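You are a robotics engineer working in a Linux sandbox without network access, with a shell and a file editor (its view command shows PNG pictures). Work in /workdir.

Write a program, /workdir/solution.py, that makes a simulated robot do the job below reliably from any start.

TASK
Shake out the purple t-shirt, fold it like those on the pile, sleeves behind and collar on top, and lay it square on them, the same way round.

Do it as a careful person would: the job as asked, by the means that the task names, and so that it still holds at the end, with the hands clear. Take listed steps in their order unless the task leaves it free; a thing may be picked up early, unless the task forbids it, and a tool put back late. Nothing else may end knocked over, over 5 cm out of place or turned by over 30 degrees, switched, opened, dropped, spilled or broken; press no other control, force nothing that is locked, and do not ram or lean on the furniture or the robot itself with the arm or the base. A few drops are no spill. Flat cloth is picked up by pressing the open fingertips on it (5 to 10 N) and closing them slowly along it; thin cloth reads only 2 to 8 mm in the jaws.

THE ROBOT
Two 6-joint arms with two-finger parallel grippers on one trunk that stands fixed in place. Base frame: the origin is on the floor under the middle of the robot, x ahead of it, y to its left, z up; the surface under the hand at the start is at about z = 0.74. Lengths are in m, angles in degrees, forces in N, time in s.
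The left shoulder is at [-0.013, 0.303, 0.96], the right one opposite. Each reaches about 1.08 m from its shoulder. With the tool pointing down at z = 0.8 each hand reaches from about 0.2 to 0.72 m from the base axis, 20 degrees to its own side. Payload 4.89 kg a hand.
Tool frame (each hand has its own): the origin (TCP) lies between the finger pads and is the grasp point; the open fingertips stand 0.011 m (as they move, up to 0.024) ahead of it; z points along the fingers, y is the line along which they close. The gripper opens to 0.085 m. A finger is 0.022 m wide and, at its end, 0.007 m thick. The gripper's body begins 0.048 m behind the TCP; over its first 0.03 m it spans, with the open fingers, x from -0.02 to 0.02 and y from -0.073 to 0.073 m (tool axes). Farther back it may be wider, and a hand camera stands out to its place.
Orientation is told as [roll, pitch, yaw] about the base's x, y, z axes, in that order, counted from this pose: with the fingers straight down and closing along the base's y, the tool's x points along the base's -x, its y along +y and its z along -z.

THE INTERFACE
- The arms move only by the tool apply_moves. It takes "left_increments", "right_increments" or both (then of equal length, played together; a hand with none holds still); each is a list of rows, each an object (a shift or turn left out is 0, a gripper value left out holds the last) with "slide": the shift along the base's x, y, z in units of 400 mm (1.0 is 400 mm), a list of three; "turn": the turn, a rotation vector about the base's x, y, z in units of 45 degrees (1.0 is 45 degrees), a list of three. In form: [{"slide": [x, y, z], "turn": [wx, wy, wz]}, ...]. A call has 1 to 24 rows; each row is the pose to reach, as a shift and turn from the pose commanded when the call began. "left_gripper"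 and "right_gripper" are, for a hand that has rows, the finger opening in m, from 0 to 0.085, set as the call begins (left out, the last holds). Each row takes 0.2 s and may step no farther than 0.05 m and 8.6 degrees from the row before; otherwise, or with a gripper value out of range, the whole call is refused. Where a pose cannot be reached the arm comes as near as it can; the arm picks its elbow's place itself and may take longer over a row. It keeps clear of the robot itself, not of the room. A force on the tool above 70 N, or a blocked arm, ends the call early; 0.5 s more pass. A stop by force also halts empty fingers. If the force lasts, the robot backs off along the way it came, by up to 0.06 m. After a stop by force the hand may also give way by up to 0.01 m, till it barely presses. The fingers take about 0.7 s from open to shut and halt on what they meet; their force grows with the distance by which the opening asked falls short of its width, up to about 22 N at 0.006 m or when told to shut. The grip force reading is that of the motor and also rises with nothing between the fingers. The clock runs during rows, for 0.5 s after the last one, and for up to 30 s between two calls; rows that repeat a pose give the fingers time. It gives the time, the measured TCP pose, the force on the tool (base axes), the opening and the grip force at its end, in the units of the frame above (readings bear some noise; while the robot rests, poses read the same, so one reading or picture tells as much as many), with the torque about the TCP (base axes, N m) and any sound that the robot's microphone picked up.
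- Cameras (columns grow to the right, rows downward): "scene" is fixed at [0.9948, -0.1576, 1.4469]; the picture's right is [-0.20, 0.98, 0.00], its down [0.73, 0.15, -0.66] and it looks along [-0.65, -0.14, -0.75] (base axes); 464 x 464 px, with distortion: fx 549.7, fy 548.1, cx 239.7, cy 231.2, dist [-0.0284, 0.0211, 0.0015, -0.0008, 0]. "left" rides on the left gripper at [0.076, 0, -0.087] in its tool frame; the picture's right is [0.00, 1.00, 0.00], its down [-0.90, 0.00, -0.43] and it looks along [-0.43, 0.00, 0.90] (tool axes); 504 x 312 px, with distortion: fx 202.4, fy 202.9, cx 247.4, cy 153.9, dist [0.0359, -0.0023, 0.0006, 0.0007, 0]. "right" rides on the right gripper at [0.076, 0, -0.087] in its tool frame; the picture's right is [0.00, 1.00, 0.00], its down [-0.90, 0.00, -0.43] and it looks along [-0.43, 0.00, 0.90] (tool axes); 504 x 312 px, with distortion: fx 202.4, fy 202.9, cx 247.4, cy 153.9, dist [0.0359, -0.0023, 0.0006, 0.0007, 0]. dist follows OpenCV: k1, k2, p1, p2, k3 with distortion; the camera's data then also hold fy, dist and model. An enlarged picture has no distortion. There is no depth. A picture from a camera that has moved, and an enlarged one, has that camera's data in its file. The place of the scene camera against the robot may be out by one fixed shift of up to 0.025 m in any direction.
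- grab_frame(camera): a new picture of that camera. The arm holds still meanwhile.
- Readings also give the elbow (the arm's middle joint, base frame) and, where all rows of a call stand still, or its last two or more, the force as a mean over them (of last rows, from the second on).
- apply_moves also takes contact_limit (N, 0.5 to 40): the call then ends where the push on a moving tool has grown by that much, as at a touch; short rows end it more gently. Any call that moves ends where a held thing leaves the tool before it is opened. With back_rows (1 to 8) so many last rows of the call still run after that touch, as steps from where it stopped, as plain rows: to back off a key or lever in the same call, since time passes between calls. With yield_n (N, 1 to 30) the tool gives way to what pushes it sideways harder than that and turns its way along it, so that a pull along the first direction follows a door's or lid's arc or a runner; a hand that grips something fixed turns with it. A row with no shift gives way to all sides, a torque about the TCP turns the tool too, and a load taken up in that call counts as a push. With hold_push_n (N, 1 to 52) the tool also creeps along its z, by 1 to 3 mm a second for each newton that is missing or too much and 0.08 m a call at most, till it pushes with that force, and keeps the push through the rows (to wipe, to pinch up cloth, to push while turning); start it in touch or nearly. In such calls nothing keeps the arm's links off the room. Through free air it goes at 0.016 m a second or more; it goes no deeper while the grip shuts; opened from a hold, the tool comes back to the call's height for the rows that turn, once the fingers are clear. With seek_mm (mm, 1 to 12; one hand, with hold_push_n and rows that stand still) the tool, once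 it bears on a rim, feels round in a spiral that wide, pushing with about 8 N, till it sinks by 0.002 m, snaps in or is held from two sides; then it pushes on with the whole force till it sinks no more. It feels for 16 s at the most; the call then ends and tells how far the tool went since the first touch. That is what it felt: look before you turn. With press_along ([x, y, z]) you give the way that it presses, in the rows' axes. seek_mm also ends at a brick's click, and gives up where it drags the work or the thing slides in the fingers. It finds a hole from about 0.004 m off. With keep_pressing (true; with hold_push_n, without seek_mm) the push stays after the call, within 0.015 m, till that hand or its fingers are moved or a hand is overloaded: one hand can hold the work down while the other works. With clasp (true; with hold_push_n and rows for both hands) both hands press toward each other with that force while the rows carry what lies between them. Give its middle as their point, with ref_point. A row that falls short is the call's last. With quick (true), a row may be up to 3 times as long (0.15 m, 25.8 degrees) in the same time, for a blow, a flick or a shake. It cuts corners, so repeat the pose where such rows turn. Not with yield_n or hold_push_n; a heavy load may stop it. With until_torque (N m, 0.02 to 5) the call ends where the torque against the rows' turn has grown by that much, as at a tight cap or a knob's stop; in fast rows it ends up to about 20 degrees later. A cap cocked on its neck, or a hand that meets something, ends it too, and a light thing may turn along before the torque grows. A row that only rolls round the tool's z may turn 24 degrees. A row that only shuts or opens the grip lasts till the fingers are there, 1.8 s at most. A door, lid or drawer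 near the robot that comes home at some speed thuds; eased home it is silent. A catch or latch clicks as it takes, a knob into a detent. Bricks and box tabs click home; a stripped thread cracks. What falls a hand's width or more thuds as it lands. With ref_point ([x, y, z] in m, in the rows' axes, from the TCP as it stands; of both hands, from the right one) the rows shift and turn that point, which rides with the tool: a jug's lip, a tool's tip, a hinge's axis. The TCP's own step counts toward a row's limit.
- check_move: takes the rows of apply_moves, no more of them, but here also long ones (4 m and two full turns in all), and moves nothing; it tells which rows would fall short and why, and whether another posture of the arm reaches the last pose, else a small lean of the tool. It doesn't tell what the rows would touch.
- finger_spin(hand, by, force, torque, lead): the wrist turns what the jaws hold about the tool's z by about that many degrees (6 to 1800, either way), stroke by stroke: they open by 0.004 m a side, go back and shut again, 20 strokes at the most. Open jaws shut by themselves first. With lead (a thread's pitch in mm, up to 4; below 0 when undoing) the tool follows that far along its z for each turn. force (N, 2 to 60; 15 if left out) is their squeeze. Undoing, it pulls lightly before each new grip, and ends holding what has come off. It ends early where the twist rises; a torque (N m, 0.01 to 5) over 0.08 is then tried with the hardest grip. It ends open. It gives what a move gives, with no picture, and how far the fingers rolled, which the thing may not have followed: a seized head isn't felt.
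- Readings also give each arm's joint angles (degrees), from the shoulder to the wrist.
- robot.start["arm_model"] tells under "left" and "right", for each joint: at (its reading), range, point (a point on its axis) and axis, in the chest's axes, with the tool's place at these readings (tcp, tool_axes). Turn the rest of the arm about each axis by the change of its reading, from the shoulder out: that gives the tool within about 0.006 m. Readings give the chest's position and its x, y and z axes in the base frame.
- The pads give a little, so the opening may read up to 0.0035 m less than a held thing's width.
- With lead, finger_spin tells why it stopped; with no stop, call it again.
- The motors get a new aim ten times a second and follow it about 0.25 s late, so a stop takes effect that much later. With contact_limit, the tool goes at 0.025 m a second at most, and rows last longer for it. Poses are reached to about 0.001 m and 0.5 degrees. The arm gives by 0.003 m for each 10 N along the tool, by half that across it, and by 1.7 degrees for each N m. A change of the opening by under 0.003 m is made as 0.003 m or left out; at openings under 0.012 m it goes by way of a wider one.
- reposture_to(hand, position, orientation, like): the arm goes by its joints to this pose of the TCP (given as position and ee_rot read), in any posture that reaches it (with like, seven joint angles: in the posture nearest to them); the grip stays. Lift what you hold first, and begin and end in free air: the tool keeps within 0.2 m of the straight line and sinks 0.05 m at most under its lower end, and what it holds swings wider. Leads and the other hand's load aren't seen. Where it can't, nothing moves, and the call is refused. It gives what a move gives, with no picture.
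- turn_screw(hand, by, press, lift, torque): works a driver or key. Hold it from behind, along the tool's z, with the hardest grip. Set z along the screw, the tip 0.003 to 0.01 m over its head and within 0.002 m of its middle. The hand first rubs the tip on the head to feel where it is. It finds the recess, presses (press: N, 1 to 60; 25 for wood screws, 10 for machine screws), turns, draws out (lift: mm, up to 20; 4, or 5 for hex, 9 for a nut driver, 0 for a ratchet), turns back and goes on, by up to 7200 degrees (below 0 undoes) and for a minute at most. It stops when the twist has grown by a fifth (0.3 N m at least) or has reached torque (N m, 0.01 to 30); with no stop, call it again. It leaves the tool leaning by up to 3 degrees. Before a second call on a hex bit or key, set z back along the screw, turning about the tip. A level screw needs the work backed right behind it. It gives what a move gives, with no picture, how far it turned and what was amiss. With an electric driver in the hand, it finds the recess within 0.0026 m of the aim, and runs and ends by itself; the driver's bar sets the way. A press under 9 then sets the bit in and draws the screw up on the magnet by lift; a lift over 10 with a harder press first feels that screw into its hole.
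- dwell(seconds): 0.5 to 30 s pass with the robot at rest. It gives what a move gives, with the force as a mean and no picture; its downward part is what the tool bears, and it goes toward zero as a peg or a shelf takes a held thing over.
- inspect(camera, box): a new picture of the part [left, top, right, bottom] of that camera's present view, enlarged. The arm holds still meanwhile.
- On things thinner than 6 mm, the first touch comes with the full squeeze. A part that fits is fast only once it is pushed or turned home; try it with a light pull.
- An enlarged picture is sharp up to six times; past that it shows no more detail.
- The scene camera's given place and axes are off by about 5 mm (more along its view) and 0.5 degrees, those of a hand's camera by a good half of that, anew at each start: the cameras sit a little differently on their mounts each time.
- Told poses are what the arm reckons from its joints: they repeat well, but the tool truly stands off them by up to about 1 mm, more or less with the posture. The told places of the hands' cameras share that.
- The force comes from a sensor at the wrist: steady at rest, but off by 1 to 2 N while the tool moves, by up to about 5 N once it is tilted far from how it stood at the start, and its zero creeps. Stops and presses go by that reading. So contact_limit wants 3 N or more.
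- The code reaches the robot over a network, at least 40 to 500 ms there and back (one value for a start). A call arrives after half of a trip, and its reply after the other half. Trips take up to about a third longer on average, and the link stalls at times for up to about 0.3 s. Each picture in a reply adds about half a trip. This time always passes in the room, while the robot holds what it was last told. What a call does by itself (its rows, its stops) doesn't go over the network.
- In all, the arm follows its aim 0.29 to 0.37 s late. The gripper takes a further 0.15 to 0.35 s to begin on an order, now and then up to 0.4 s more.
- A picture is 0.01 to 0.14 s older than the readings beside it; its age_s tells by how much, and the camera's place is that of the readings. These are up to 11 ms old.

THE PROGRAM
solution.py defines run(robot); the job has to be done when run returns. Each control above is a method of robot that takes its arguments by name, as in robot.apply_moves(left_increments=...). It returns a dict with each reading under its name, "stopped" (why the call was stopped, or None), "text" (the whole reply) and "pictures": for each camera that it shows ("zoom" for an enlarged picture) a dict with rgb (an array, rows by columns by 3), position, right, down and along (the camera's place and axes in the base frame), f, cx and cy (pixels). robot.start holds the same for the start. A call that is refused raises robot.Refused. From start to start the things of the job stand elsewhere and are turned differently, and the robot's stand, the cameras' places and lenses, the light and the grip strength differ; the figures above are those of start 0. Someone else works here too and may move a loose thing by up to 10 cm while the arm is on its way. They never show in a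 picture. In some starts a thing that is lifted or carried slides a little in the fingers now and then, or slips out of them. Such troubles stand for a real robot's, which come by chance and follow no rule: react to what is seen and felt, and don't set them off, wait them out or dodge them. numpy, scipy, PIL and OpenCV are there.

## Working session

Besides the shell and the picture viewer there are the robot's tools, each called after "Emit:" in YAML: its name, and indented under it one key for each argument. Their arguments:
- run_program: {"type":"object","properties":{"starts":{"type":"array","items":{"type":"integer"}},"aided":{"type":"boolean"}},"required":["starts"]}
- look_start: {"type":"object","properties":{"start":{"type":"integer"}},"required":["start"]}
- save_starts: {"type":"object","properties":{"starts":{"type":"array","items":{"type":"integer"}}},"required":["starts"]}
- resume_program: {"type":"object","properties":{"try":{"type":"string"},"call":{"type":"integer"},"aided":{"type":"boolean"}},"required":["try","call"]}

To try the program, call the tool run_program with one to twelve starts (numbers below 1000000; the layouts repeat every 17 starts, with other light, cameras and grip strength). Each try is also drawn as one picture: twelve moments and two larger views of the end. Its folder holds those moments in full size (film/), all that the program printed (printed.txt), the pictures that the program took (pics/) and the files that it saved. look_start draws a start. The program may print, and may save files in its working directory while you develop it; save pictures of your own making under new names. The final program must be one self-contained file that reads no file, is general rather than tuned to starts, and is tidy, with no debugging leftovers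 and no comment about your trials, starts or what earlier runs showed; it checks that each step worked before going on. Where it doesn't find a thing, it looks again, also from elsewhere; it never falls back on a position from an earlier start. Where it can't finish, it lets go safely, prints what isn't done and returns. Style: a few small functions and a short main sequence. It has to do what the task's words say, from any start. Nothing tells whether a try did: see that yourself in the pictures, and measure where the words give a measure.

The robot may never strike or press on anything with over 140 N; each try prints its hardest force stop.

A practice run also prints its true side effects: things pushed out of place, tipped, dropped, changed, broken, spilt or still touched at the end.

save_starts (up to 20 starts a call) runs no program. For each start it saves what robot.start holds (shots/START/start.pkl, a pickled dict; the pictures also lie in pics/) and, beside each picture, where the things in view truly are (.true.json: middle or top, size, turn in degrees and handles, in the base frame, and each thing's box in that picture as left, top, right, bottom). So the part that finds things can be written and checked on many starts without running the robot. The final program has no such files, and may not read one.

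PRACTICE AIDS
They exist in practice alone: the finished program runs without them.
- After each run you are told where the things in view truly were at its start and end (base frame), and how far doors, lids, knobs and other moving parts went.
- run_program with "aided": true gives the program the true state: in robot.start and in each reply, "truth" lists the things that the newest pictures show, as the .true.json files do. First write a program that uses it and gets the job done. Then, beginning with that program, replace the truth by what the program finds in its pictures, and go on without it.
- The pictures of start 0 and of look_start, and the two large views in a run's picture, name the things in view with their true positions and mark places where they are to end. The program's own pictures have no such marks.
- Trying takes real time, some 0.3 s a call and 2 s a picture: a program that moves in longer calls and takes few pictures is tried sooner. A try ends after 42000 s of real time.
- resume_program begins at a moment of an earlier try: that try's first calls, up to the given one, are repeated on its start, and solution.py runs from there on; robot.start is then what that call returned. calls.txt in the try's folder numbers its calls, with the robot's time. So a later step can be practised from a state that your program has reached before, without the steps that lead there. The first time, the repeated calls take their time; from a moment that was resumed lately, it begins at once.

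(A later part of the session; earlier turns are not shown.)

```bash
cd /workdir; ls; wc -l dev/c*.py dev/hook.py; cat dev/c1_arms.py
```

```text
dev
pics
runs
shots
solution.py
start0
v
  400 dev/c1_arms.py
  206 dev/c2_see.py
  245 dev/c3_spread.py
  200 dev/c4_fold.py
   11 dev/col.py
   88 dev/hook.py
 1150 total
"""Shakes out the purple t-shirt, folds it like those on the pile and lays it on them.

Points are (x, y) in the base frame and heights count from the table top. A hand's pose is
[x, y, height, lean x, lean y, yaw] of its fingertips; the lean is the way its top is tipped.
"""
import itertools
import re
from types import SimpleNamespace

import cv2
import numpy as np
from scipy import ndimage, optimize
from scipy.spatial.transform import Rotation

TABLE = 0.74
TIP = 0.023
TRAVEL_HEIGHT = 0.16
SIDE = {"left": 1, "right": -1}
BASE = {hand: np.array([0.06, 0.42 * side, 0.96 - TABLE]) for hand, side in SIDE.items()}
PARK = {hand: np.array([0.44, 0.44 * side, 0.30, 0, 0, 0]) for hand, side in SIDE.items()}
DOWN = np.diag([-1.0, 1.0, -1.0])
CELL = 0.002
GRID = np.stack(np.meshgrid(np.arange(0, 1.4, CELL), np.arange(-1.1, 1.0, CELL), indexing="ij"), -1)
RANDOM = np.random.default_rng(0)

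PILE_HEIGHT, PILE_SIZE = 0.042, np.array([0.189, 0.229])
HALF_WIDTH, LENGTH = 0.161, 0.446


class Unfinished(Exception):
    """The job cannot go on."""


class Spoiled(Unfinished):
    """The shirt has to be shaken out anew."""


# ---------------------------------------------------------------- plane geometry

def norm(v):
    return np.linalg.norm(v, axis=-1)


def unit(v):
    return v / (norm(v)[..., None] + 1e-12)


def angle(v):
    return np.degrees(np.arctan2(v[..., 1], v[..., 0]))


def heading(degrees):
    return np.stack([np.cos(np.radians(degrees)), np.sin(np.radians(degrees))], -1)


def left_of(v):
    return np.stack([-v[..., 1], v[..., 0]], -1)


def wrap(degrees, period=360):
    return (degrees + period / 2) % period - period / 2


def above(value, limit):
    return np.maximum(value - limit, 0)


def at(image, points):
    """Values of an image over GRID at these points."""
    index = np.rint((points[..., :2] - GRID[0, 0]) / CELL).astype(int)
    return image[index[..., 0].clip(0, image.shape[0] - 1), index[..., 1].clip(0, image.shape[1] - 1)]


def level(relief, point):
    """The height of what cloth at this point lies on: the table or the pile."""
    return np.clip(at(relief, point[:2] + 0.015 * heading(np.arange(0, 360, 45))).max(), 0, PILE_HEIGHT)


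def mirrored(points):
    return np.vstack([points, np.multiply(points, [-1, 1])])


class Frame:
    """Axes on the table: y runs along a direction, x to the left of it."""

    def __init__(self, origin, degrees):
        self.origin, self.angle = np.asarray(origin, float), float(degrees)
        self.y = heading(self.angle)
        self.x = left_of(self.y)

    def world(self, points):
        return self.origin + np.asarray(points) @ [self.x, self.y]

    def local(self, points):
        return (points - self.origin) @ np.transpose([self.x, self.y])


# ---------------------------------------------------------------- a model of the arms

BALLS = np.array([35, 50, 50, 55, 40, 60, 60, 50, 50, 60, 60, 60, 60, 60, 90, 90, 68, 68, 68, 85, 85]) / 1000
OWN_ARM_GAP = np.array([0.15, 0.17, 0.18, 0.19, 0.15, 0.19, 0.15])
HULL = np.array([[a * x, b * y, z] for a in (1, -1) for b in (1, -1)
                 for x, y, z in ((0.012, 0.035, -0.035), (0.02, 0.06, -0.07), (0.04, 0.04, -0.12))]
                + [[0.10, y, z] for y in (0.025, -0.025) for z in (-0.095, -0.13)])
LEANS = np.array([p for p in itertools.product(np.arange(-67.5, 68, 7.5), repeat=2) if np.hypot(*p) <= 70])
LEAN_CHANGE = norm(LEANS[:, None] - LEANS) ** 2 / 60


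def tool_axes(poses):
    poses = np.atleast_2d(poses)
    lean = Rotation.from_rotvec(np.c_[-poses[:, 4], poses[:, 3], np.zeros(len(poses))], degrees=True)
    return (lean * Rotation.from_euler("z", poses[:, 5:], degrees=True)).as_matrix() @ DOWN


def arm_at(hand, poses):
    """Centres of the BALLS that cover the arm, how far it is stretched, and its last joint's angle."""
    poses, side, base = np.atleast_2d(poses), SIDE[hand], BASE[hand]
    axes, tip = tool_axes(poses), poses[:, :3]
    x, z = axes[:, :, 0], axes[:, :, 2]
    wrist3 = tip - (TIP + 0.242) * z
    swing = angle(wrist3 - base) + side * np.degrees(np.arcsin(np.minimum(0.134 / norm((wrist3 - base)[:, :2]), 1)))
    across = np.c_[-left_of(heading(swing)), np.zeros(len(poses))]
    link = unit(np.cross(across, z))
    wrist2 = wrist3 - 0.1 * link
    wrist1 = wrist2 - 0.134 * side * across
    span, ahead = norm(wrist1 - base), unit(wrist1 - base)
    foot = np.clip((0.425 ** 2 - 0.392 ** 2 + span ** 2) / (2 * span), 0, 0.425)[:, None]
    elbow = base + foot * ahead + np.sqrt(0.425 ** 2 - foot ** 2) * np.cross(across, ahead)
    balls = [tip - k * z for k in (0.04, 0.09, 0.145, 0.205)] + [tip - 0.11 * z + 0.076 * x, wrist3, wrist2]
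    balls += [wrist3 - 0.035 * z, wrist2 - 0.035 * link, (wrist1 + wrist2) / 2]
    balls += [wrist1 + k * (elbow - wrist1) for k in np.linspace(0, 1, 5)]
    balls += [elbow + k * (base - elbow) + 0.138 * side * across for k in np.linspace(0, 1, 5)] + [base + 0 * tip]
    roll = np.degrees(np.arctan2((np.cross(x, link) * z).sum(1), -(x * link).sum(1)))
    rough = swing - poses[:, 5]
    return np.stack(balls, 1), span, rough + wrap(roll - rough)


def distances(a, b):
    return np.sqrt(above((a ** 2).sum(-1)[..., None] + (b ** 2).sum(-1)[..., None, :] - 2 * a @ b.swapaxes(-1, -2), 0))


def trouble(hand, poses, relief):
    """By how much each pose is out of reach or too near the room or the robot's body; and the arm's balls."""
    shape, poses = poses.shape[:-1], poses.reshape(-1, 6)
    balls, span, roll = arm_at(hand, poses)
    hull = poses[:, None, :3] + HULL @ tool_axes(poses).swapaxes(1, 2)
    total = above(span, 0.80) + above(abs(roll), 166) / 500 + above(at(relief, poses), poses[:, 2])
    total += above(at(relief, hull) + 0.012, hull[..., 2]).max(1)
    total += above(at(relief, balls[:, 5:11]) + 0.08, balls[:, 5:11, 2]).max(1)
    total += above(OWN_ARM_GAP, distances(balls[:, :7], balls[:, 16:]).min(2)).max(1)
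    total += above(0.15, norm(balls[:, :11, :2])).max(1)
    return total.reshape(shape), balls.reshape(*shape, -1, 3)


def clash(balls, others, margin):
    """By how much two arms are nearer to each other than the margin."""
    return above(margin + BALLS[:, None] + BALLS, distances(balls, others)).max((-1, -2))


def within_reach(hand, poses):
    poses = np.array(poses, float)
    poses[:, :2] -= 1.2 * above(arm_at(hand, poses)[1], 0.807)[:, None] * unit(poses[:, :2] - BASE[hand][:2])
    return poses


def rows_between(start, end, step, turn):
    change = end - start
    count = np.ceil(max(norm(change[:, :3]).max() / step, norm(change[:, 3:]).max() / turn, 1))
    return list(np.linspace(start, end, int(count) + 1)[1:])


def plan_travel(start, goal, relief):
    """A route of poses for both hands that keeps them high and the arms apart, and how tight it gets."""
    def raised(poses):
        return np.maximum(poses, [-np.inf, -np.inf, TRAVEL_HEIGHT, -np.inf, -np.inf, -np.inf])

    def rated(stations):
        route = np.array([start, raised(start), *raised(stations), raised(goal), goal])
        rows = np.vstack([rows_between(a, b, 0.04, 8) for a, b in zip(route, route[1:])])
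        (left, left_balls), (right, right_balls) = (trouble(hand, rows[:, i], relief) for i, hand in enumerate(SIDE))
        tight = clash(left_balls, right_balls, 0.08)
        cost = len(rows) + 1e4 * np.sum(tight ** 2 + left ** 2 + right ** 2) + np.sum(above(norm(stations[..., 3:5]), 45) ** 2)
        return SimpleNamespace(route=route, tight=tight.max(), cost=cost,
                               clear=tight.max() <= max(tight[0], tight[-1], 0.02) and max(left + right) < 0.03)

    best = rated(np.empty((0, 2, 6)))
    if not best.clear:
        stops = np.array([start, list(PARK.values()), goal])
        orders = [[0, 0, 0], [0, 0, 1], [0, 1, 1], [1, 1, 1], [0, 1, 2], [1, 1, 2], [1, 2, 2], [2, 2, 2]]
        routes = [rated(np.stack([stops[a, 0], stops[b, 1]], 1)) for a in orders for b in orders]
        best = min(routes + [rated(np.linspace(start, goal, 5)[1:-1])], key=lambda option: option.cost)
        for _ in range(0 if best.clear else 250):
            change = RANDOM.normal(size=(3, 2, 6)) * [0.06, 0.06, 0.06, 12, 12, 20] * (RANDOM.random((3, 2, 1)) < 0.3)
            best = min(best, rated(best.route[2:-2] + change), key=lambda option: option.cost)
    return best


def lean_choices(hand, closing, way, relief):
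    """All poses along a way of [x, y, height, wished lean, turn], by [way round, waypoint, lean], with their cost."""
    swing = angle(way[0, :2] - BASE[hand][:2])
    yaws = swing + wrap(closing + np.array([-90, 90]) - swing)
    poses = np.tile(way[:, None], (2, 1, len(LEANS), 1))
    poses[..., 3:5] = (LEANS @ np.stack([heading(yaws), heading(yaws + 90)], 1))[:, None]
    poses[..., 5] += yaws[:, None, None]
    bad, balls = trouble(hand, poses, relief)
    cost = norm(poses[..., 3:5] - way[:, None, 3:5]) ** 2 / 60
    cost[:, 0] += np.where(LEANS[:, 1] == 0, 0.02 * abs(yaws - swing)[:, None], np.inf)
    return SimpleNamespace(poses=poses, bad=bad, balls=balls, cost=cost)


def smoothest(choices, others):
    """The path through the choices that changes its lean least and keeps clear of the other arm's balls."""
    bad = choices.bad + sum(clash(choices.balls, balls[:, None], 0.035) for balls in others)
    cost = choices.cost + 6000 * bad
    total, links = cost[:, 0], []
    for row in cost.swapaxes(0, 1)[1:]:
        step = total[:, None] + LEAN_CHANGE
        links.append(step.argmin(2))
        total = step.min(2) + row
    way_round, *leans = np.unravel_index(total.argmin(), total.shape)
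    for link in links[::-1]:
        leans.insert(0, link[way_round, leans[0]])
    index = way_round, np.arange(len(leans)), leans
    return SimpleNamespace(cost=total.min(), poses=choices.poses[index], balls=choices.balls[index], trouble=bad[index].max())


def plan_paths(closings, ways, relief):
    """Paths for one hand or both, each planned in turn round the other."""
    choices = {hand: lean_choices(hand, closings[hand], np.array(way, float), relief) for hand, way in ways.items()}
    parked = [arm_at(hand, PARK[hand])[0] for hand in SIDE if hand not in ways]
    paths = {}
    for hand in list(ways) * (2 * len(ways) - 1):
        paths[hand] = smoothest(choices[hand], parked + [path.balls for other, path in paths.items() if other != hand])
    return paths


def waypoint(point, height, lean=(0, 0), turn=0):
    return [*point, height, *lean, turn]


def line_turn(left, right):
    """How far the line from the right hand to the left one is turned from the arms' most open stance."""
    middle = (left + right) / 2
    return wrap(angle(left - right) - angle(unit(BASE["left"][:2] - middle) - unit(BASE["right"][:2] - middle)))


def plan_pinch(hand, spot, inward, bite, relief):
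    """The line along which to close the fingers at a spot: inward over the cloth's edge if the arm allows it."""
    turns = np.array([0, 20, -20, 40, -40, 65, -65, 90])
    leans = np.unique(LEANS)
    costs = []
    for closing in angle(inward) + turns:
        yaw = wrap(closing - 90 - angle(spot - BASE[hand][:2]), 180) + angle(spot - BASE[hand][:2])
        poses = np.array([waypoint(spot, level(relief, spot), lean * heading(y), y)
                          for y in (yaw, yaw - 180, yaw + 180) for lean in leans])
        costs.append((6000 * trouble(hand, poses, relief)[0] + norm(poses[:, 3:5]) ** 2 / 200).min())
    closing = angle(inward) + turns[np.argmin(costs + abs(turns) / 4)]
    shift = heading(closing) * (heading(closing) @ inward) * bite / 2
    return SimpleNamespace(closing=closing, spot=spot, shift=shift, held=spot + shift, cost=min(costs + abs(turns) / 4))


def plan_carry(spots, routes, relief, bite=0.04):
    """The best way to pinch at spots [(point, inward)] and follow one of routes(hands, held points), or None."""
    best = None
    for hands in itertools.permutations(SIDE, len(spots)):
        pinches = {hand: plan_pinch(hand, *spot, bite, relief) for hand, spot in zip(hands, spots)}
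        crossed = len(hands) == 2 and abs(line_turn(pinches["left"].spot, pinches["right"].spot)) > 105
        if crossed or max(pinch.cost for pinch in pinches.values()) > 120:
            continue
        for extra, ways, *note in routes(hands, np.array([pinch.held for pinch in pinches.values()])):
            if best and extra > best.cost:
                break
            ways = {hand: [waypoint(pinch.spot, level(relief, pinch.spot)), *way] for (hand, pinch), way in zip(pinches.items(), ways)}
            paths = plan_paths({hand: pinch.closing for hand, pinch in pinches.items()}, ways, relief)
            cost = extra + sum(paths[hand].cost + pinches[hand].cost for hand in hands)
            if max(path.trouble for path in paths.values()) < 0.012 and (best is None or cost < best.cost):
                best = SimpleNamespace(cost=cost, pinches=pinches, bite=bite, note=note,
                                       paths={hand: path.poses for hand, path in paths.items()})
    return best


# ---------------------------------------------------------------- moving the arms

class Arms:
    def __init__(self, robot):
        self.robot, self.reading, self.relief = robot, robot.start, np.zeros((1, 1))
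        self.yaw = {hand: robot.start[hand + "_ee_rot"][2] for hand in SIDE}

    def pose(self, hand):
        axes = Rotation.from_euler("xyz", self.reading[hand + "_ee_rot"], degrees=True).as_matrix() @ DOWN
        tip = self.reading[hand + "_position"] + TIP * axes[:, 2] - [0, 0, TABLE]
        lean = -unit(axes[:2, 2]) * np.degrees(np.arccos(np.clip(-axes[2, 2], -1, 1)))
        yaw = angle((tool_axes(np.r_[tip, lean, 0])[0] @ DOWN).T @ axes[:, 1]) - 90
        return np.r_[tip, lean, self.yaw[hand] + wrap(yaw - self.yaw[hand])]

    def holding(self, hands):
        return all(0.0008 < self.reading[hand + "_gripper_width"] < 0.028 for hand in hands)

    def play(self, rows, opening=None, **options):
        """One call with rows of poses, the first being the present one; gives the number of rows that ran."""
        for hand, poses in rows.items():
            axes = tool_axes(poses)
            tcp = poses[:, :3] - TIP * axes[:, :, 2]
            turns = Rotation.from_matrix(axes @ axes[0].T).as_rotvec(degrees=True) / 45
            options[hand + "_increments"] = [{"slide": slide.tolist(), "turn": turn.tolist()}
                                             for slide, turn in zip((tcp[1:] - tcp[0]) / 0.4, turns[1:])]
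            if opening is not None:
                options[hand + "_gripper"] = opening
        self.reading = self.robot.apply_moves(**options)
        short = re.search(r"(?:as the arm can:|stopped in) row (\d+)", self.reading["text"])
        done = min(int(short[1]), len(poses) - 1) if short else len(poses) - 1
        self.yaw.update({hand: poses[done, 5] for hand, poses in rows.items()})
        return done

    def go(self, paths, step=0.045, wait=0, settle=1, **options):
        """Moves the hands together through their paths' poses; tells whether nothing stopped them."""
        goals = np.array([within_reach(hand, path) for hand, path in paths.items()]).swapaxes(0, 1)
        goals, turn = list(goals) + [goals[-1]] * settle, 20 if options.get("quick") else 7
        for _ in range(8):
            rows, reached = [np.array([self.pose(hand) for hand in paths])] * (1 + wait), []
            for goal in goals:
                rows += rows_between(rows[-1], goal, step, turn)
                reached.append(len(rows) - 1)
            done = self.play(dict(zip(paths, np.swapaxes(rows[:25], 0, 1))), **options)
            skipped = done < len(rows[1:25])
            goals, wait = [goal for goal, row in zip(goals, reached) if row > done][skipped and done not in reached:], 0
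            if self.reading["stopped"] or not goals:
                break
        return not self.reading["stopped"]

    def miss(self, goals):
        return max(norm(self.pose(hand)[:3] - goal[:3]) for hand, goal in goals.items())

    def travel(self, goals, opening=None):
        """Takes empty hands to their goals; a hand without a goal parks."""
        goals = {hand: within_reach(hand, [goal])[0] for hand, goal in goals.items()}
        for attempt in range(4):
            ends = {**PARK, **(goals if attempt != 2 else {})}
            way = plan_travel(np.array([self.pose(hand) for hand in SIDE]), np.array(list(ends.values())), self.relief)
            pace = dict(step=0.11, quick=True) if way.tight < 0.03 and attempt == 0 else dict(step=0.04)
            self.go(dict(zip(SIDE, way.route[1:].swapaxes(0, 1))), opening=opening, **pace)
            if self.miss({**PARK, **goals}) < 0.03 and (not goals or self.miss(goals) < 0.01):
                return True
        return False

    def press(self, poses, opening, thickness, force):
        """Sets the open fingertips down on cloth that lies up to this high; tells whether they bear on it."""
        def over(height):
            return {hand: pose + [0, 0, height + 0.011 * np.sin(np.radians(norm(pose[3:5]))), 0, 0, 0] for hand, pose in poses.items()}

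        if not self.travel(over(0.115), opening):
            return False
        unloaded = {hand: self.reading[hand + "_ft_force"][2] for hand in poses}
        self.go({hand: [pose] for hand, pose in over(thickness + 0.006).items()}, step=0.03, settle=0)
        for _ in range(4):
            self.go({hand: [self.pose(hand)] for hand in poses}, settle=2 + int(thickness / 0.006),
                    hold_push_n=force, press_along=[0, 0, -1])
            if all(self.reading[hand + "_ft_force"][2] - unloaded[hand] > 0.45 * force for hand in poses):
                return True
        return False

    def pinch(self, plan, thickness, force):
        """Presses, then sweeps the outer finger over the cloth's edge to the inner one."""
        if not self.press({hand: path[0] for hand, path in plan.paths.items()}, plan.bite, thickness, force):
            return False
        paths = {hand: self.pose(hand) + np.outer([0.5, 1], np.r_[pinch.shift, 0, 0, 0, 0])
                 for hand, pinch in plan.pinches.items()}
        self.go(paths, wait=1, opening=0, hold_push_n=force, press_along=[0, 0, -1])
        return self.holding(paths)

    def release(self, plan, stroke):
        """Opens the fingers and rises, first stroking the pinched fold flat along their closing line."""
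        self.go({hand: [self.pose(hand)] for hand in plan.paths}, settle=0, opening=plan.bite)
        paths = {}
        for hand, path in plan.paths.items():
            along = heading(plan.pinches[hand].closing + path[-1, 5] - path[0, 5])
            rises = 0.006 + 0.03 * np.sin(np.radians(norm(path[-1, 3:5]))), 0.095
            paths[hand] = self.pose(hand) + [np.r_[stroke * along, rise, 0, 0, 0] for rise in rises]
        self.go(paths, step=0.03, settle=0)

    def carry(self, plan, thickness=0.0, force=7, stroke=0.0, shake_at=None, slow_from=None):
        """Pinches, follows the plan and lets go; tells whether the cloth was held all the way."""
        def follow(index, **options):
            return self.go({hand: path[index] for hand, path in plan.paths.items()}, **options)

        if plan is None:
            return False
        held = self.pinch(plan, thickness, force)
        if held and shake_at:
            held = (follow(slice(1, shake_at + 1), settle=0)
                    and follow(shake_at + np.array([1, 1, 0, 0, 1, 1, 0, 0]), step=0.14, settle=0, quick=True)
                    and follow(slice(shake_at + 2, None), wait=5))
        elif held and slow_from:
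            held = follow(slice(1, slow_from), step=0.035) and peek(self) and follow(slice(slow_from, None), step=0.02, wait=2)
        elif held:
            held = follow(slice(1, None), step=0.035)
        if not held and max(self.pose(hand)[2] for hand in plan.paths) > 0.17:
            follow(slice(-2, None))
        self.release(plan, stroke * held)
        return held
```

```bash
cd /workdir; cat dev/c2_see.py
```

```text
# ---------------------------------------------------------------- seeing

def overhead(picture, height):
    """A picture redrawn over GRID as if all in it lay at this height, with the table's colour made white."""
    ray = np.dstack([GRID, np.full(GRID.shape[:2], TABLE + height)]) - picture["position"]
    depth = np.maximum(ray @ picture["along"], 1e-3)
    x, y = np.clip(ray @ picture["right"] / depth, -2, 2), np.clip(ray @ picture["down"] / depth, -2, 2)
    k1, k2, p1, p2, k3 = picture.get("dist", np.zeros(5))
    r2 = x * x + y * y
    radial = 1 + r2 * (k1 + r2 * (k2 + r2 * k3))
    column = picture["f"] * (x * radial + 2 * p1 * x * y + p2 * (r2 + 2 * x * x)) + picture["cx"]
    row = picture.get("fy", picture["f"]) * (y * radial + p1 * (r2 + 2 * y * y) + 2 * p2 * x * y) + picture["cy"]
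    rgb = np.asarray(picture["rgb"], np.float32)
    inside = (r2 < 4) & (column > 1) & (row > 1) & (column < rgb.shape[1] - 2) & (row < rgb.shape[0] - 2)
    seen = inside & ((y < 0.13) | (abs(x) < 0.30) & (y < 0.62))
    light = rgb[rgb.sum(2) >= np.percentile(rgb.sum(2), 75)]
    rgb = cv2.remap(rgb / np.median(light, 0), column.astype(np.float32), row.astype(np.float32), cv2.INTER_LINEAR)
    red, green, blue = cv2.GaussianBlur(rgb * inside[..., None], (0, 0), 0.8).transpose(2, 0, 1)
    total = red + green + blue + 0.2
    return SimpleNamespace(
        picture=picture, seen=seen, light=np.log(total),
        purple=((blue - green) / total > 0.075) & (blue > red),
        pink=((red - green) / total > 0.075) & (blue > green) & (red > blue),
        orange=((red - blue) / total > 0.13) & (green > blue))


def largest(mask):
    labels, _ = ndimage.label(mask)
    return labels == 1 + np.argmax(np.bincount(labels.ravel(), minlength=2)[1:])


def grown(mask, reach):
    return cv2.distanceTransform(np.uint8(~mask), cv2.DIST_L2, 5) * CELL <= reach


def signed_gap(mask):
    outside, inside = (cv2.distanceTransform(np.uint8(m), cv2.DIST_L2, 5) for m in (~mask, mask))
    return CELL * np.where(mask, 0.5 - inside, outside - 0.5)


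def garment(view, colour):
    """The largest patch of a colour together with its orange print, or None."""
    core = largest(~grown(~grown(colour, 0.003), 0.005))
    core = grown(core, 0.003)
    if core.sum() * CELL ** 2 < 0.005:
        return None
    hull = cv2.fillConvexPoly(np.zeros(core.shape, np.uint8), cv2.convexHull(cv2.findNonZero(np.uint8(core))), 1) > 0
    emblem = view.orange & grown(hull, 0.006)
    mask = core | grown(emblem, 0.012) & ~grown(~grown(core | emblem, 0.012), 0.012)
    mask = ndimage.binary_fill_holes(largest(mask))
    edge = max(cv2.findContours(np.uint8(mask), cv2.RETR_EXTERNAL, cv2.CHAIN_APPROX_NONE)[0], key=len)
    corners = cv2.approxPolyDP(edge, 2.5, True)[:, 0]
    return SimpleNamespace(
        view=view, mask=mask, points=GRID[mask], emblem=GRID[emblem & mask], area=mask.sum() * CELL ** 2,
        outline=GRID[edge[:, 0, 1], edge[:, 0, 0]], corners=GRID[corners[:, 1], corners[:, 0]],
        gap=signed_gap(mask), whole=view.seen[grown(mask, 0.008)].all())


def photograph(arms, centre, facing=None, height=0.48):
    """A picture of the table round a point, from the hand that is nearest to it."""
    hand = min(SIDE, key=lambda h: norm(centre - BASE[h][:2]))
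    out = unit(centre - BASE[hand][:2])
    ahead = out if facing is None else facing
    poses = np.array([waypoint(centre - 0.05 * ahead - back * out, height, 5 * ahead - 100 * back * out,
                               angle(out) + wrap(angle(ahead) - angle(out))) for back in np.arange(0, 0.4, 0.01)])
    arms.travel({hand: poses[np.argmin(trouble(hand, poses, arms.relief)[0])]}, opening=0.085)
    return arms.robot.grab_frame(camera=hand)["pictures"][hand]


def find(arms, colour, centre, level, height=0.48):
    """The garment of this colour, seen whole. Looks again from elsewhere where it is cut off or missing."""
    places = [centre + offset for offset in ([0, 0.3], [0, -0.3], [0.2, 0], [-0.2, 0])]
    cloth, facing = None, None
    for attempt in range(7):
        view = overhead(photograph(arms, centre, facing, height), level)
        cloth = garment(view, getattr(view, colour) & view.seen)
        if cloth and (cloth.whole or attempt >= 2):
            return cloth
        if cloth:
            centre, size, turn = cv2.minAreaRect(np.float32(cloth.outline))
            centre, height = np.array(centre), height + 0.04
            out = angle(centre - min(BASE.values(), key=lambda base: norm(centre - base[:2]))[:2])
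            facing = heading(out + wrap(turn + 90 * (size[0] > size[1]) - out, 180))
        elif places:
            centre = places.pop(0)
    raise Unfinished(f"the {colour} shirt was not found")


def shows_print(cloth):
    return len(cloth.emblem) * CELL ** 2 > 0.002


def rectangle(cloth, collar=0):
    """The frame at the middle of a folded shirt and its size. y points away from the print, else near the collar's angle."""
    def bounds(degrees):
        return np.percentile(Frame([0, 0], degrees).local(cloth.points[::3]), [1.5, 98.5], axis=0)

    turn = min(np.arange(0, 90, 1.0), key=lambda degrees: np.ptp(bounds(degrees), axis=0).prod())
    centre = Frame([0, 0], turn).world(bounds(turn).mean(0))
    if shows_print(cloth):
        collar = angle(centre - cloth.emblem.mean(0))
    turn = collar + wrap(turn - collar, 90)
    return Frame(centre, turn), np.ptp(bounds(turn), axis=0) / 0.97


# ---------------------------------------------------------------- the table and what stands on it

def table_edge(view, centre):
    """The table's frame: origin on its front edge, y inward. The edge is the strongest step down in brightness."""
    clear = view.seen & ~grown(view.purple | view.pink, 0.015)
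    inward = angle(centre) + np.arange(-70, 70, 1.0)
    depths, along = np.arange(0.04, 0.5, 0.004), np.arange(-0.28, 0.281, 0.01)
    ahead = heading(inward)[:, None, None]
    lines = centre - depths[:, None, None] * ahead + along[:, None] * left_of(ahead)
    near, far = lines - 0.006 * ahead, lines + 0.006 * ahead
    step = np.clip(at(view.light, far) - at(view.light, near), -0.4, 0.4) * at(clear, near) * at(clear, far)
    i, j = np.unravel_index(step.mean(2).argmax(), step.shape[:2])
    return Frame(centre - depths[j] * heading(inward[i]), inward[i])


def wall_depth(view, frame):
    """How far in the table meets the wall: a dark seam along it."""
    depths, along = np.arange(0.45, 0.9, 0.004), np.arange(-0.35, 0.351, 0.01)
    lines = frame.world(np.stack(np.broadcast_arrays(along, depths[:, None]), -1))
    sides = [lines - 0.02 * frame.y, lines + 0.02 * frame.y]
    dip = np.minimum(*[at(view.light, side) for side in sides]) - at(view.light, lines)
    return depths[(np.clip(dip, -0.05, 0.05) * at(view.seen, sides[0]) * at(view.seen, sides[1])).sum(1).argmax()]


def find_tub(picture, where):
    """The cells under the washing tub, found by its thin bright rim."""
    view = overhead(picture, 0.083)
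    light = cv2.GaussianBlur(view.light, (0, 0), 1.0)
    ridge = np.max([light - np.maximum(np.roll(light, step, (0, 1)), np.roll(light, np.negative(step), (0, 1)))
                    for step in ((5, 0), (0, 5), (4, 4), (4, -4))], axis=0)
    ridge = np.float32(np.clip(ridge, 0, 0.06) * (where & ~grown(~view.seen, 0.015)))[::2, ::2]
    patch = np.stack(np.meshgrid(*[np.arange(-46, 47) * 2 * CELL] * 2, indexing="ij"), -1)

    def beyond_rim(frame, points):
        corner = abs(frame.local(points)) - [0.098, 0.093]
        return norm(above(corner, 0)) + np.minimum(corner.max(-1), 0) - 0.032

    best = (0.018, None)
    for degrees in range(0, 180, 3):
        rim = np.float32(abs(beyond_rim(Frame([0, 0], degrees), patch)) < 0.003)
        score = cv2.filter2D(ridge, -1, rim / rim.sum(), borderType=cv2.BORDER_CONSTANT)
        if score.max() > best[0]:
            best = score.max(), Frame(GRID[::2, ::2][np.unravel_index(score.argmax(), score.shape)], degrees)
    return best[0], beyond_rim(best[1], GRID) < 0.025 if best[1] else np.zeros(GRID.shape[:2], bool)


class Table:
    """relief: the height of what stands at each cell; crowding: how far a cell lies outside the free top."""

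    def __init__(self, arms):
        views = [overhead(picture, 0.03) for picture in arms.robot.start["pictures"].values()]
        near = (norm(GRID) > 0.35) & (norm(GRID) < 1.1)
        heap = max((largest(view.purple & near) for view in views), key=np.sum)
        shirt = self.find_shirt(arms, GRID[heap].mean(0) if heap.any() else np.array([0.65, 0]), 0.01)
        self.frame = table_edge(shirt.view, self.shirt_at)
        self.read([photograph(arms, self.frame.world([across, 0.28]), self.frame.y) for across in (0.22, 0, -0.22)])
        self.find_pile(arms)

    def read(self, pictures):
        views = [overhead(picture, 0) for picture in pictures]
        across, depth = self.frame.local(GRID).transpose(2, 0, 1)
        wall = np.median([wall_depth(view, self.frame) for view in views])
        self.top = (depth > 0) & (depth < wall) & (abs(across) < 0.65)
        seen = np.any([view.seen for view in views], axis=0)
        shirt = grown(np.any([largest(view.purple) for view in views], axis=0), 0.02)
        pink = np.any([view.pink & view.seen for view in views], axis=0) & self.top & (depth > 0.02) & ~shirt
        pile = largest(~grown(~pink, 0.014))
        self.pile_at = GRID[pile].mean(0) if pile.any() else self.frame.origin
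        self.fixed = np.where(depth > 0, 0.0, np.where(GRID[..., 0] < 0.2, 0.06, -0.3))
        self.fixed[self.top & (~seen & (depth > 0.2) | grown(pink & ~grown(pile, 0.08), 0.015))] = 0.06
        plain = self.top & (depth > 0.03) & ~grown(pink, 0.025) & ~shirt
        self.fixed[max((find_tub(picture, plain) for picture in pictures), key=lambda tub: tub[0])[1]] = 0.09
        self.fixed[(depth > wall - 0.02) | (across > np.where(depth > -0.1, 0.58, 0.5))] = 1.0
        self.top &= (abs(across) < 0.45) & (depth > 0.025)

    def find_pile(self, arms):
        self.set_pile(arms, rectangle(find(arms, "pink", self.pile_at, PILE_HEIGHT - 0.012, height=0.36))[0])

    def find_shirt(self, arms, centre, level, height=0.48):
        cloth = find(arms, "purple", centre, level, height)
        self.shirt_at = cloth.points.mean(0)
        return cloth

    def track_pile(self, arms, cloth):
        """Follows the pile by what shows of it beside the purple shirt."""
        view = overhead(cloth.view.picture, PILE_HEIGHT - 0.012)
        purple = garment(view, view.purple & view.seen).mask
        pink = grown(~grown(~view.pink, 0.003), 0.003) & (norm(GRID - self.pile_at) < 0.26)
        cover = ndimage.binary_fill_holes(grown(purple, 0.004) | pink | view.orange & grown(pink, 0.03) | ~view.seen)
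        hints = SimpleNamespace(gap=np.where(grown(purple, 0.004) | ~view.seen, 0, signed_gap(cover)))
        self.set_pile(arms, fit(hints, self.pile, PILE_RIM))

    def set_pile(self, arms, frame):
        self.pile, self.pile_at = frame, frame.origin
        under = (abs(frame.local(GRID)) < PILE_SIZE / 2).all(-1)
        self.relief = arms.relief = np.where(under, PILE_HEIGHT, self.fixed)
        free = self.top & ~grown(self.relief > 0, 0.025) & ~grown(self.relief > 0.05, 0.03) & ~grown(self.relief > 0.5, 0.07)
        self.crowding = cv2.distanceTransform(np.uint8(~free), cv2.DIST_L2, 5) * CELL
        self.spots = GRID[::8, ::8][self.crowding[::8, ::8] < 0.02]
```

```bash
cd /workdir; cat dev/c3_spread.py
```

```text
# ---------------------------------------------------------------- the shape of a t-shirt
# In a shirt's frame the origin is the middle of the hem and y points to the collar.

def polyline(*corners, spacing=0.015):
    return np.vstack([np.linspace(a, b, max(2, int(norm(np.subtract(b, a)) / spacing))) for a, b in zip(corners, corners[1:])])


HEM = polyline((-0.14, 0), (0.14, 0))
HEM_END = np.vstack([HEM, mirrored(polyline((HALF_WIDTH, 0.02), (HALF_WIDTH, 0.11)))])
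FLANK = polyline((HALF_WIDTH, 0.02), (HALF_WIDTH, 0.22))
SHOULDERS = mirrored(polyline((0, 0.43), (0.03, 0.435), (0.052, 0.445), (0.075, 0.433), (0.125, 0.406), spacing=0.008))
PILE_RIM = mirrored(np.vstack([polyline((0, -0.106), (0.08, -0.106)), polyline((0.089, -0.095), (0.089, 0.09))]))


def gaps(cloth, frame, shape):
    """How far each point of a shape lies outside the cloth."""
    return ndimage.map_coordinates(cloth.gap, ((frame.world(shape) - GRID[0, 0]) / CELL).T, order=1, mode="nearest")


def fit(cloth, frame, shape):
    """The frame near this one in which the shape lies best on the cloth's outline."""
    def moved(change):
        return Frame(frame.origin + change[:2], frame.angle + 300 * change[2])

    best = optimize.least_squares(lambda change: np.r_[gaps(cloth, moved(change), shape), 0.15 * change],
                                  np.zeros(3), loss="soft_l1", f_scale=0.003, x_scale=0.01)
    return moved(best.x)


def find_hem(cloth):
    """The frame of the likeliest hem, a straight edge of the shirt's width between square corners, and its misfit."""
    def misfit(frame):
        hollow = above(gaps(cloth, frame, HEM_END * [0.8, 0.8] + [0, 0.03]), 0)
        x, y = frame.local(cloth.outline).T
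        stray = above(abs(x[y < 0.1]).max(initial=0), 0.19) + above(-y.min(), 0.03)
        return np.minimum(abs(gaps(cloth, frame, HEM_END)), 0.03).mean() + hollow.mean() + 0.2 * stray

    guesses = [Frame((a + b) / 2, angle(b - a) + 90) for a, b in itertools.permutations(cloth.corners, 2)
               if 0.22 < norm(b - a) < 0.36]
    frames = [fit(cloth, frame, HEM_END) for frame in sorted(guesses, key=misfit)[:5]]
    return min(((frame, misfit(frame)) for frame in frames), key=lambda found: found[1], default=(None, 1))


def flat_frame(cloth, hem, slack):
    """The shirt's frame if it lies flat and open with both sleeves out, within limits times the slack; else None."""
    x, y = hem.local(cloth.outline).T
    short = LENGTH - y[abs(x) < 0.08].max()
    body = np.vstack([mirrored(FLANK[:-3]), HEM, SHOULDERS - [0, short]])
    frame = fit(cloth, hem, body)
    misfit = abs(gaps(cloth, frame, body))
    sleeves = min(x[y > 0.2].max(initial=0), -x[y > 0.2].min(initial=0))
    if max(abs(short) / 0.028, misfit.mean() / 0.0044, np.percentile(misfit, 95) / 0.0135) < slack and sleeves > 0.175:
        return frame


def tip_spot(cloth, tip, depth=0.016):
    """Where to pinch a tip of the outline, and the direction into the cloth."""
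    inward = unit(cloth.points[norm(cloth.points - tip) < 0.05].mean(0) - tip)
    return tip + depth * inward, inward


def hem_corner(cloth, frame, side):
    points = frame.local(cloth.outline)
    points = points[points[:, 1] < 0.12]
    return points[np.argmax(points @ [side, -1])]


# ---------------------------------------------------------------- shaking out

def strain(hand, points, height):
    """A rough cost of having this hand at these points."""
    away, other = norm(points - BASE[hand][:2]), norm(points - BASE[hand][:2] * [1, -1])
    reach = np.hypot(away, height - BASE[hand][2])
    return 100 * above(reach, 0.85) + 3000 * above(reach, 1.05) + 500 * above(0.33, away) + 500 * above(0.47, other)


def pair_strain(left, right, height=0):
    crossing = abs(line_turn(left, right))
    return strain("left", left, height) + strain("right", right, height) + 0.1 * above(crossing, 45) + 3 * above(crossing, 85)


def either_way(first, second):
    return np.minimum(pair_strain(first, second), pair_strain(second, first))


def placements(table, footprint, cost):
    """For each direction, the frame on the free top that costs least: [(cost, frame)], best first."""
    found = []
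    for degrees in np.arange(0, 360, 10) + table.frame.angle:
        frame = Frame([0, 0], degrees)

        def where(point):
            return table.spots + frame.world(point)

        crowding = at(table.crowding, table.spots[:, None] + frame.world(footprint))
        costs = 1500 * crowding.max(1) + 3000 * crowding.mean(1) + cost(where, degrees)
        costs += 30 * norm(where(footprint.mean(0)) - table.frame.world([-0.04, 0.26]))
        found.append((costs.min(), Frame(table.spots[costs.argmin()], degrees)))
    return sorted(found, key=lambda option: option[0])


def lay_ways(held, frame, offsets, drop, turn=0):
    """Ways that lift the held points till the cloth hangs free, shake it, and lay it down along the frame's y."""
    top, start = drop + 0.05, frame.world([0, 1.08 * drop])
    middle = held.mean(0)
    ways = []
    for point, offset in zip(held, offsets):
        arm = angle(point - middle)
        radius = np.linspace(0.95 * norm(point - middle), 0.92 * abs(offset), 4)
        way = [waypoint(middle + radius[0] * heading(arm), 0.13)]
        way += [waypoint(middle + k / 3 * (start - middle) + radius[k] * heading(arm + k / 3 * turn),
                         top * share, turn=k / 3 * turn) for k, share in ((1, 0.7), (2, 0.95), (3, 1))]
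        way += [waypoint(way[-1][:2], top + 0.09, turn=turn)]
        way += [waypoint(frame.world([taut * offset, short * drop]), 0.012 + high * drop, turn=turn)
                for short, high, taut in zip((1.08, 0.82, 0.49, 0.2, 0), (1.03, 0.64, 0.26, 0.06, 0), (0.94, 0.97, 0.98, 1, 1))]
        ways.append(way)
    return ways


def draw_out(arms, table, cloth, laid):
    """Lifts the shirt by a tip, at best the one that hung lowest when it was last laid, and lays it down in a line."""
    def routes(hands, held):
        def cost(where, _):
            near, far = where([0, 0]), where([0, 0.48])
            inland = table.frame.local(where([0, 0.3]))[:, 1]
            return strain(hands[0], near, 0) + strain(hands[0], where([0, 0.54]), 0.6) + either_way(near, far) + 2000 * above(0.19, inland)

        for extra, frame in placements(table, mirrored(polyline((0.03, -0.02), (0.11, 0.25), (0.08, 0.48), spacing=0.06)), cost)[:3]:
            yield extra, lay_ways(held, frame, [0], 0.5), frame

    tips = cloth.outline[::4]
    slimness = np.array([-np.sum(norm(cloth.points[::4] - tip) < 0.06) / 700 for tip in tips])
    score = slimness + 1.5 * norm(tips - cloth.points.mean(0)) - 5 * at(table.crowding, tips) + 0.01 * RANDOM.normal(size=len(tips))
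    if laid:
        score += 5 * laid.local(tips)[:, 1]
    for _ in range(4):
        tip = tips[score.argmax()]
        plan = plan_carry([tip_spot(cloth, tip)], routes, table.relief)
        if plan:
            return lay(arms, table, plan, 0.5, thickness=0.012)
        score[norm(tips - tip) < 0.06] = -np.inf


def lay_strain(where, x, drop):
    """A rough cost of a lay with the left hand this far to the left and the right hand opposite."""
    return sum(pair_strain(where([x, y]), where([-x, y]), height) for y, height in ((0, 0), (1.08 * drop, drop + 0.1)))


def plan_two_handed(table, spots, drop, half, places, sides=(1, -1), bite=0.04):
    """Lays the cloth from two spots, held 2 * half apart, at one of places(x of the left hand).
    Side +1 puts the first spot on the left of the frame's y."""
    def routes(hands, held):
        first = SIDE[hands[0]]
        options = [(cost, frame, side) for side in sides for cost, frame in places(side * first * half)]
        for cost, frame, side in sorted(options, key=lambda option: option[0]):
            offsets = [side * half, -side * half]
            turn = line_turn(*frame.world([[offsets[0], 0], [offsets[1], 0]])[::first]) - line_turn(*held[::first])
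            turn += wrap(angle(side * frame.x) - angle(held[0] - held[1]) - turn)
            yield cost, lay_ways(held, frame, offsets, drop, turn), frame

    return plan_carry(spots, routes, table.relief, bite)


def folding_places(table, side):
    """Where the shirt can be laid, with the left hand on this side of it, and then folded: [(cost, frame)]."""
    def cost(where, degrees):
        laying = lay_strain(where, 0.135 * side, 0.44)
        halving = np.min([sum(pair_strain(where([x, y]), where([-x, y])) for y in (0, 0.39)) for x in (0.07, -0.07)], 0)
        sides = sum(np.minimum(either_way(where([0.15 * side, 0]), where([0.21 * side, 0.32])), 30) for side in (1, -1))
        return laying + halving + sides + 0.25 * above(abs(wrap(degrees + 180 - table.pile.angle)), 25)

    def sequel(laid):
        frames = [Frame(laid.world(drift), laid.angle) for drift in mirrored([[0.015, 0], [0.015, -0.03]])]
        halvings = [plan_half_fold(table, frame, [[0.066, 0.012], [-0.066, 0.012]], LENGTH) for frame in frames]
        return sum(0.08 * plan.cost if plan else 120 for plan in halvings)

    footprint = mirrored(polyline((0, -0.02), (0.175, -0.02), (0.175, 0.2), (0.225, 0.32), (0.07, 0.44), (0, 0.44), spacing=0.06))
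    return [(rough + sequel(frame), frame) for rough, frame in placements(table, footprint, cost)[:6]]


def lay(arms, table, plan, drop, thickness, stroke=0.0):
    """Carries out a lay; gives the frame along which the cloth was laid, or None."""
    if plan and arms.carry(plan, thickness, stroke=stroke, shake_at=4):
        table.shirt_at = plan.note[0].world([0, drop / 2])
        return plan.note[0]


def lay_by_tips(arms, table, cloth, tips, sides=(1, -1)):
    """Hangs the shirt from two tips of its outline."""
    spots = [tip_spot(cloth, tip) for tip in tips]
    half = 0.49 * norm(spots[0][0] - spots[1][0]) - 0.018
    footprint = mirrored(polyline((0, -0.02), (half + 0.02, -0.02), (half * 0.8, 0.33), (0, 0.36), spacing=0.07))

    def places(x):
        return placements(table, footprint, lambda where, _: lay_strain(where, x, 0.34))[:3]

    if half > 0.11:
        return lay(arms, table, plan_two_handed(table, spots, 0.34, half, places, sides), 0.3, thickness=0.008, stroke=-0.03)


def far_tips(cloth, laid):
    """The tip that hung lowest, and the one farthest from it."""
    first = cloth.corners[np.argmax(laid.local(cloth.corners)[:, 1])]
    return first, cloth.corners[np.argmax(norm(cloth.corners - first))]


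def sleeve_tips(cloth, hem):
    points = cloth.outline[hem.local(cloth.outline)[:, 1] > 0.2]
    return [points[np.argmax(hem.local(points) @ [side, 0.3])] for side in (1, -1)]


def lay_by_hem(arms, table, cloth, hem, face_up, bite=0.028):
    """Hangs the shirt from the corners of its hem and lays it on its face where both hands can fold it."""
    inward, inset, stroke = ([0, 1], [0.014, 0.010], 0.03) if face_up else ([1, 0], [0.010, 0.014], -0.02)
    spots = [(hem.world(hem_corner(cloth, hem, side) + np.multiply(inset, [-side, 1])),
              hem.world(np.multiply(inward, [-side, 1])) - hem.origin) for side in (1, -1)]
    half = HALF_WIDTH - 0.002 - inset[0] - inward[0] * bite / 2
    plan = plan_two_handed(table, spots, 0.44, half, lambda x: table.folding_places[np.sign(x)], [-1 if face_up else 1], bite)
    return lay(arms, table, plan, 0.42, thickness=0.004, stroke=stroke)


def shake_out(arms, table):
    """Lays the shirt down again and again till it lies flat on its face; gives what is seen then, and its frame."""
    laid, steps = None, []
    for _ in range(18):
        cloth = table.find_shirt(arms, table.shirt_at, 0.006)
        hem, misfit = find_hem(cloth)
        spread, face_up = misfit < 0.009, shows_print(cloth)
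        if spread and not face_up and steps[-1:] == ["hem"]:
            flat = flat_frame(cloth, hem, min(0.85 + 0.12 * steps.count("hem"), 1.5))
            if flat:
                return cloth, flat
        tangled = steps[-1:] == ["tips"] and cloth.area < 0.055 or steps[-2:] == ["tips"] * 2
        if spread and steps[-3:] == ["hem"] * 3:
            step, laid = "sleeves", lay_by_tips(arms, table, cloth, sleeve_tips(cloth, hem), [1])
        elif spread:
            step, laid = "hem", lay_by_hem(arms, table, cloth, hem, face_up)
        elif laid and not tangled:
            step, laid = "tips", lay_by_tips(arms, table, cloth, far_tips(cloth, laid))
        else:
            step, laid = "draw", draw_out(arms, table, cloth, laid)
        steps.append(step)
    raise Unfinished("the shirt could not be spread flat")
```

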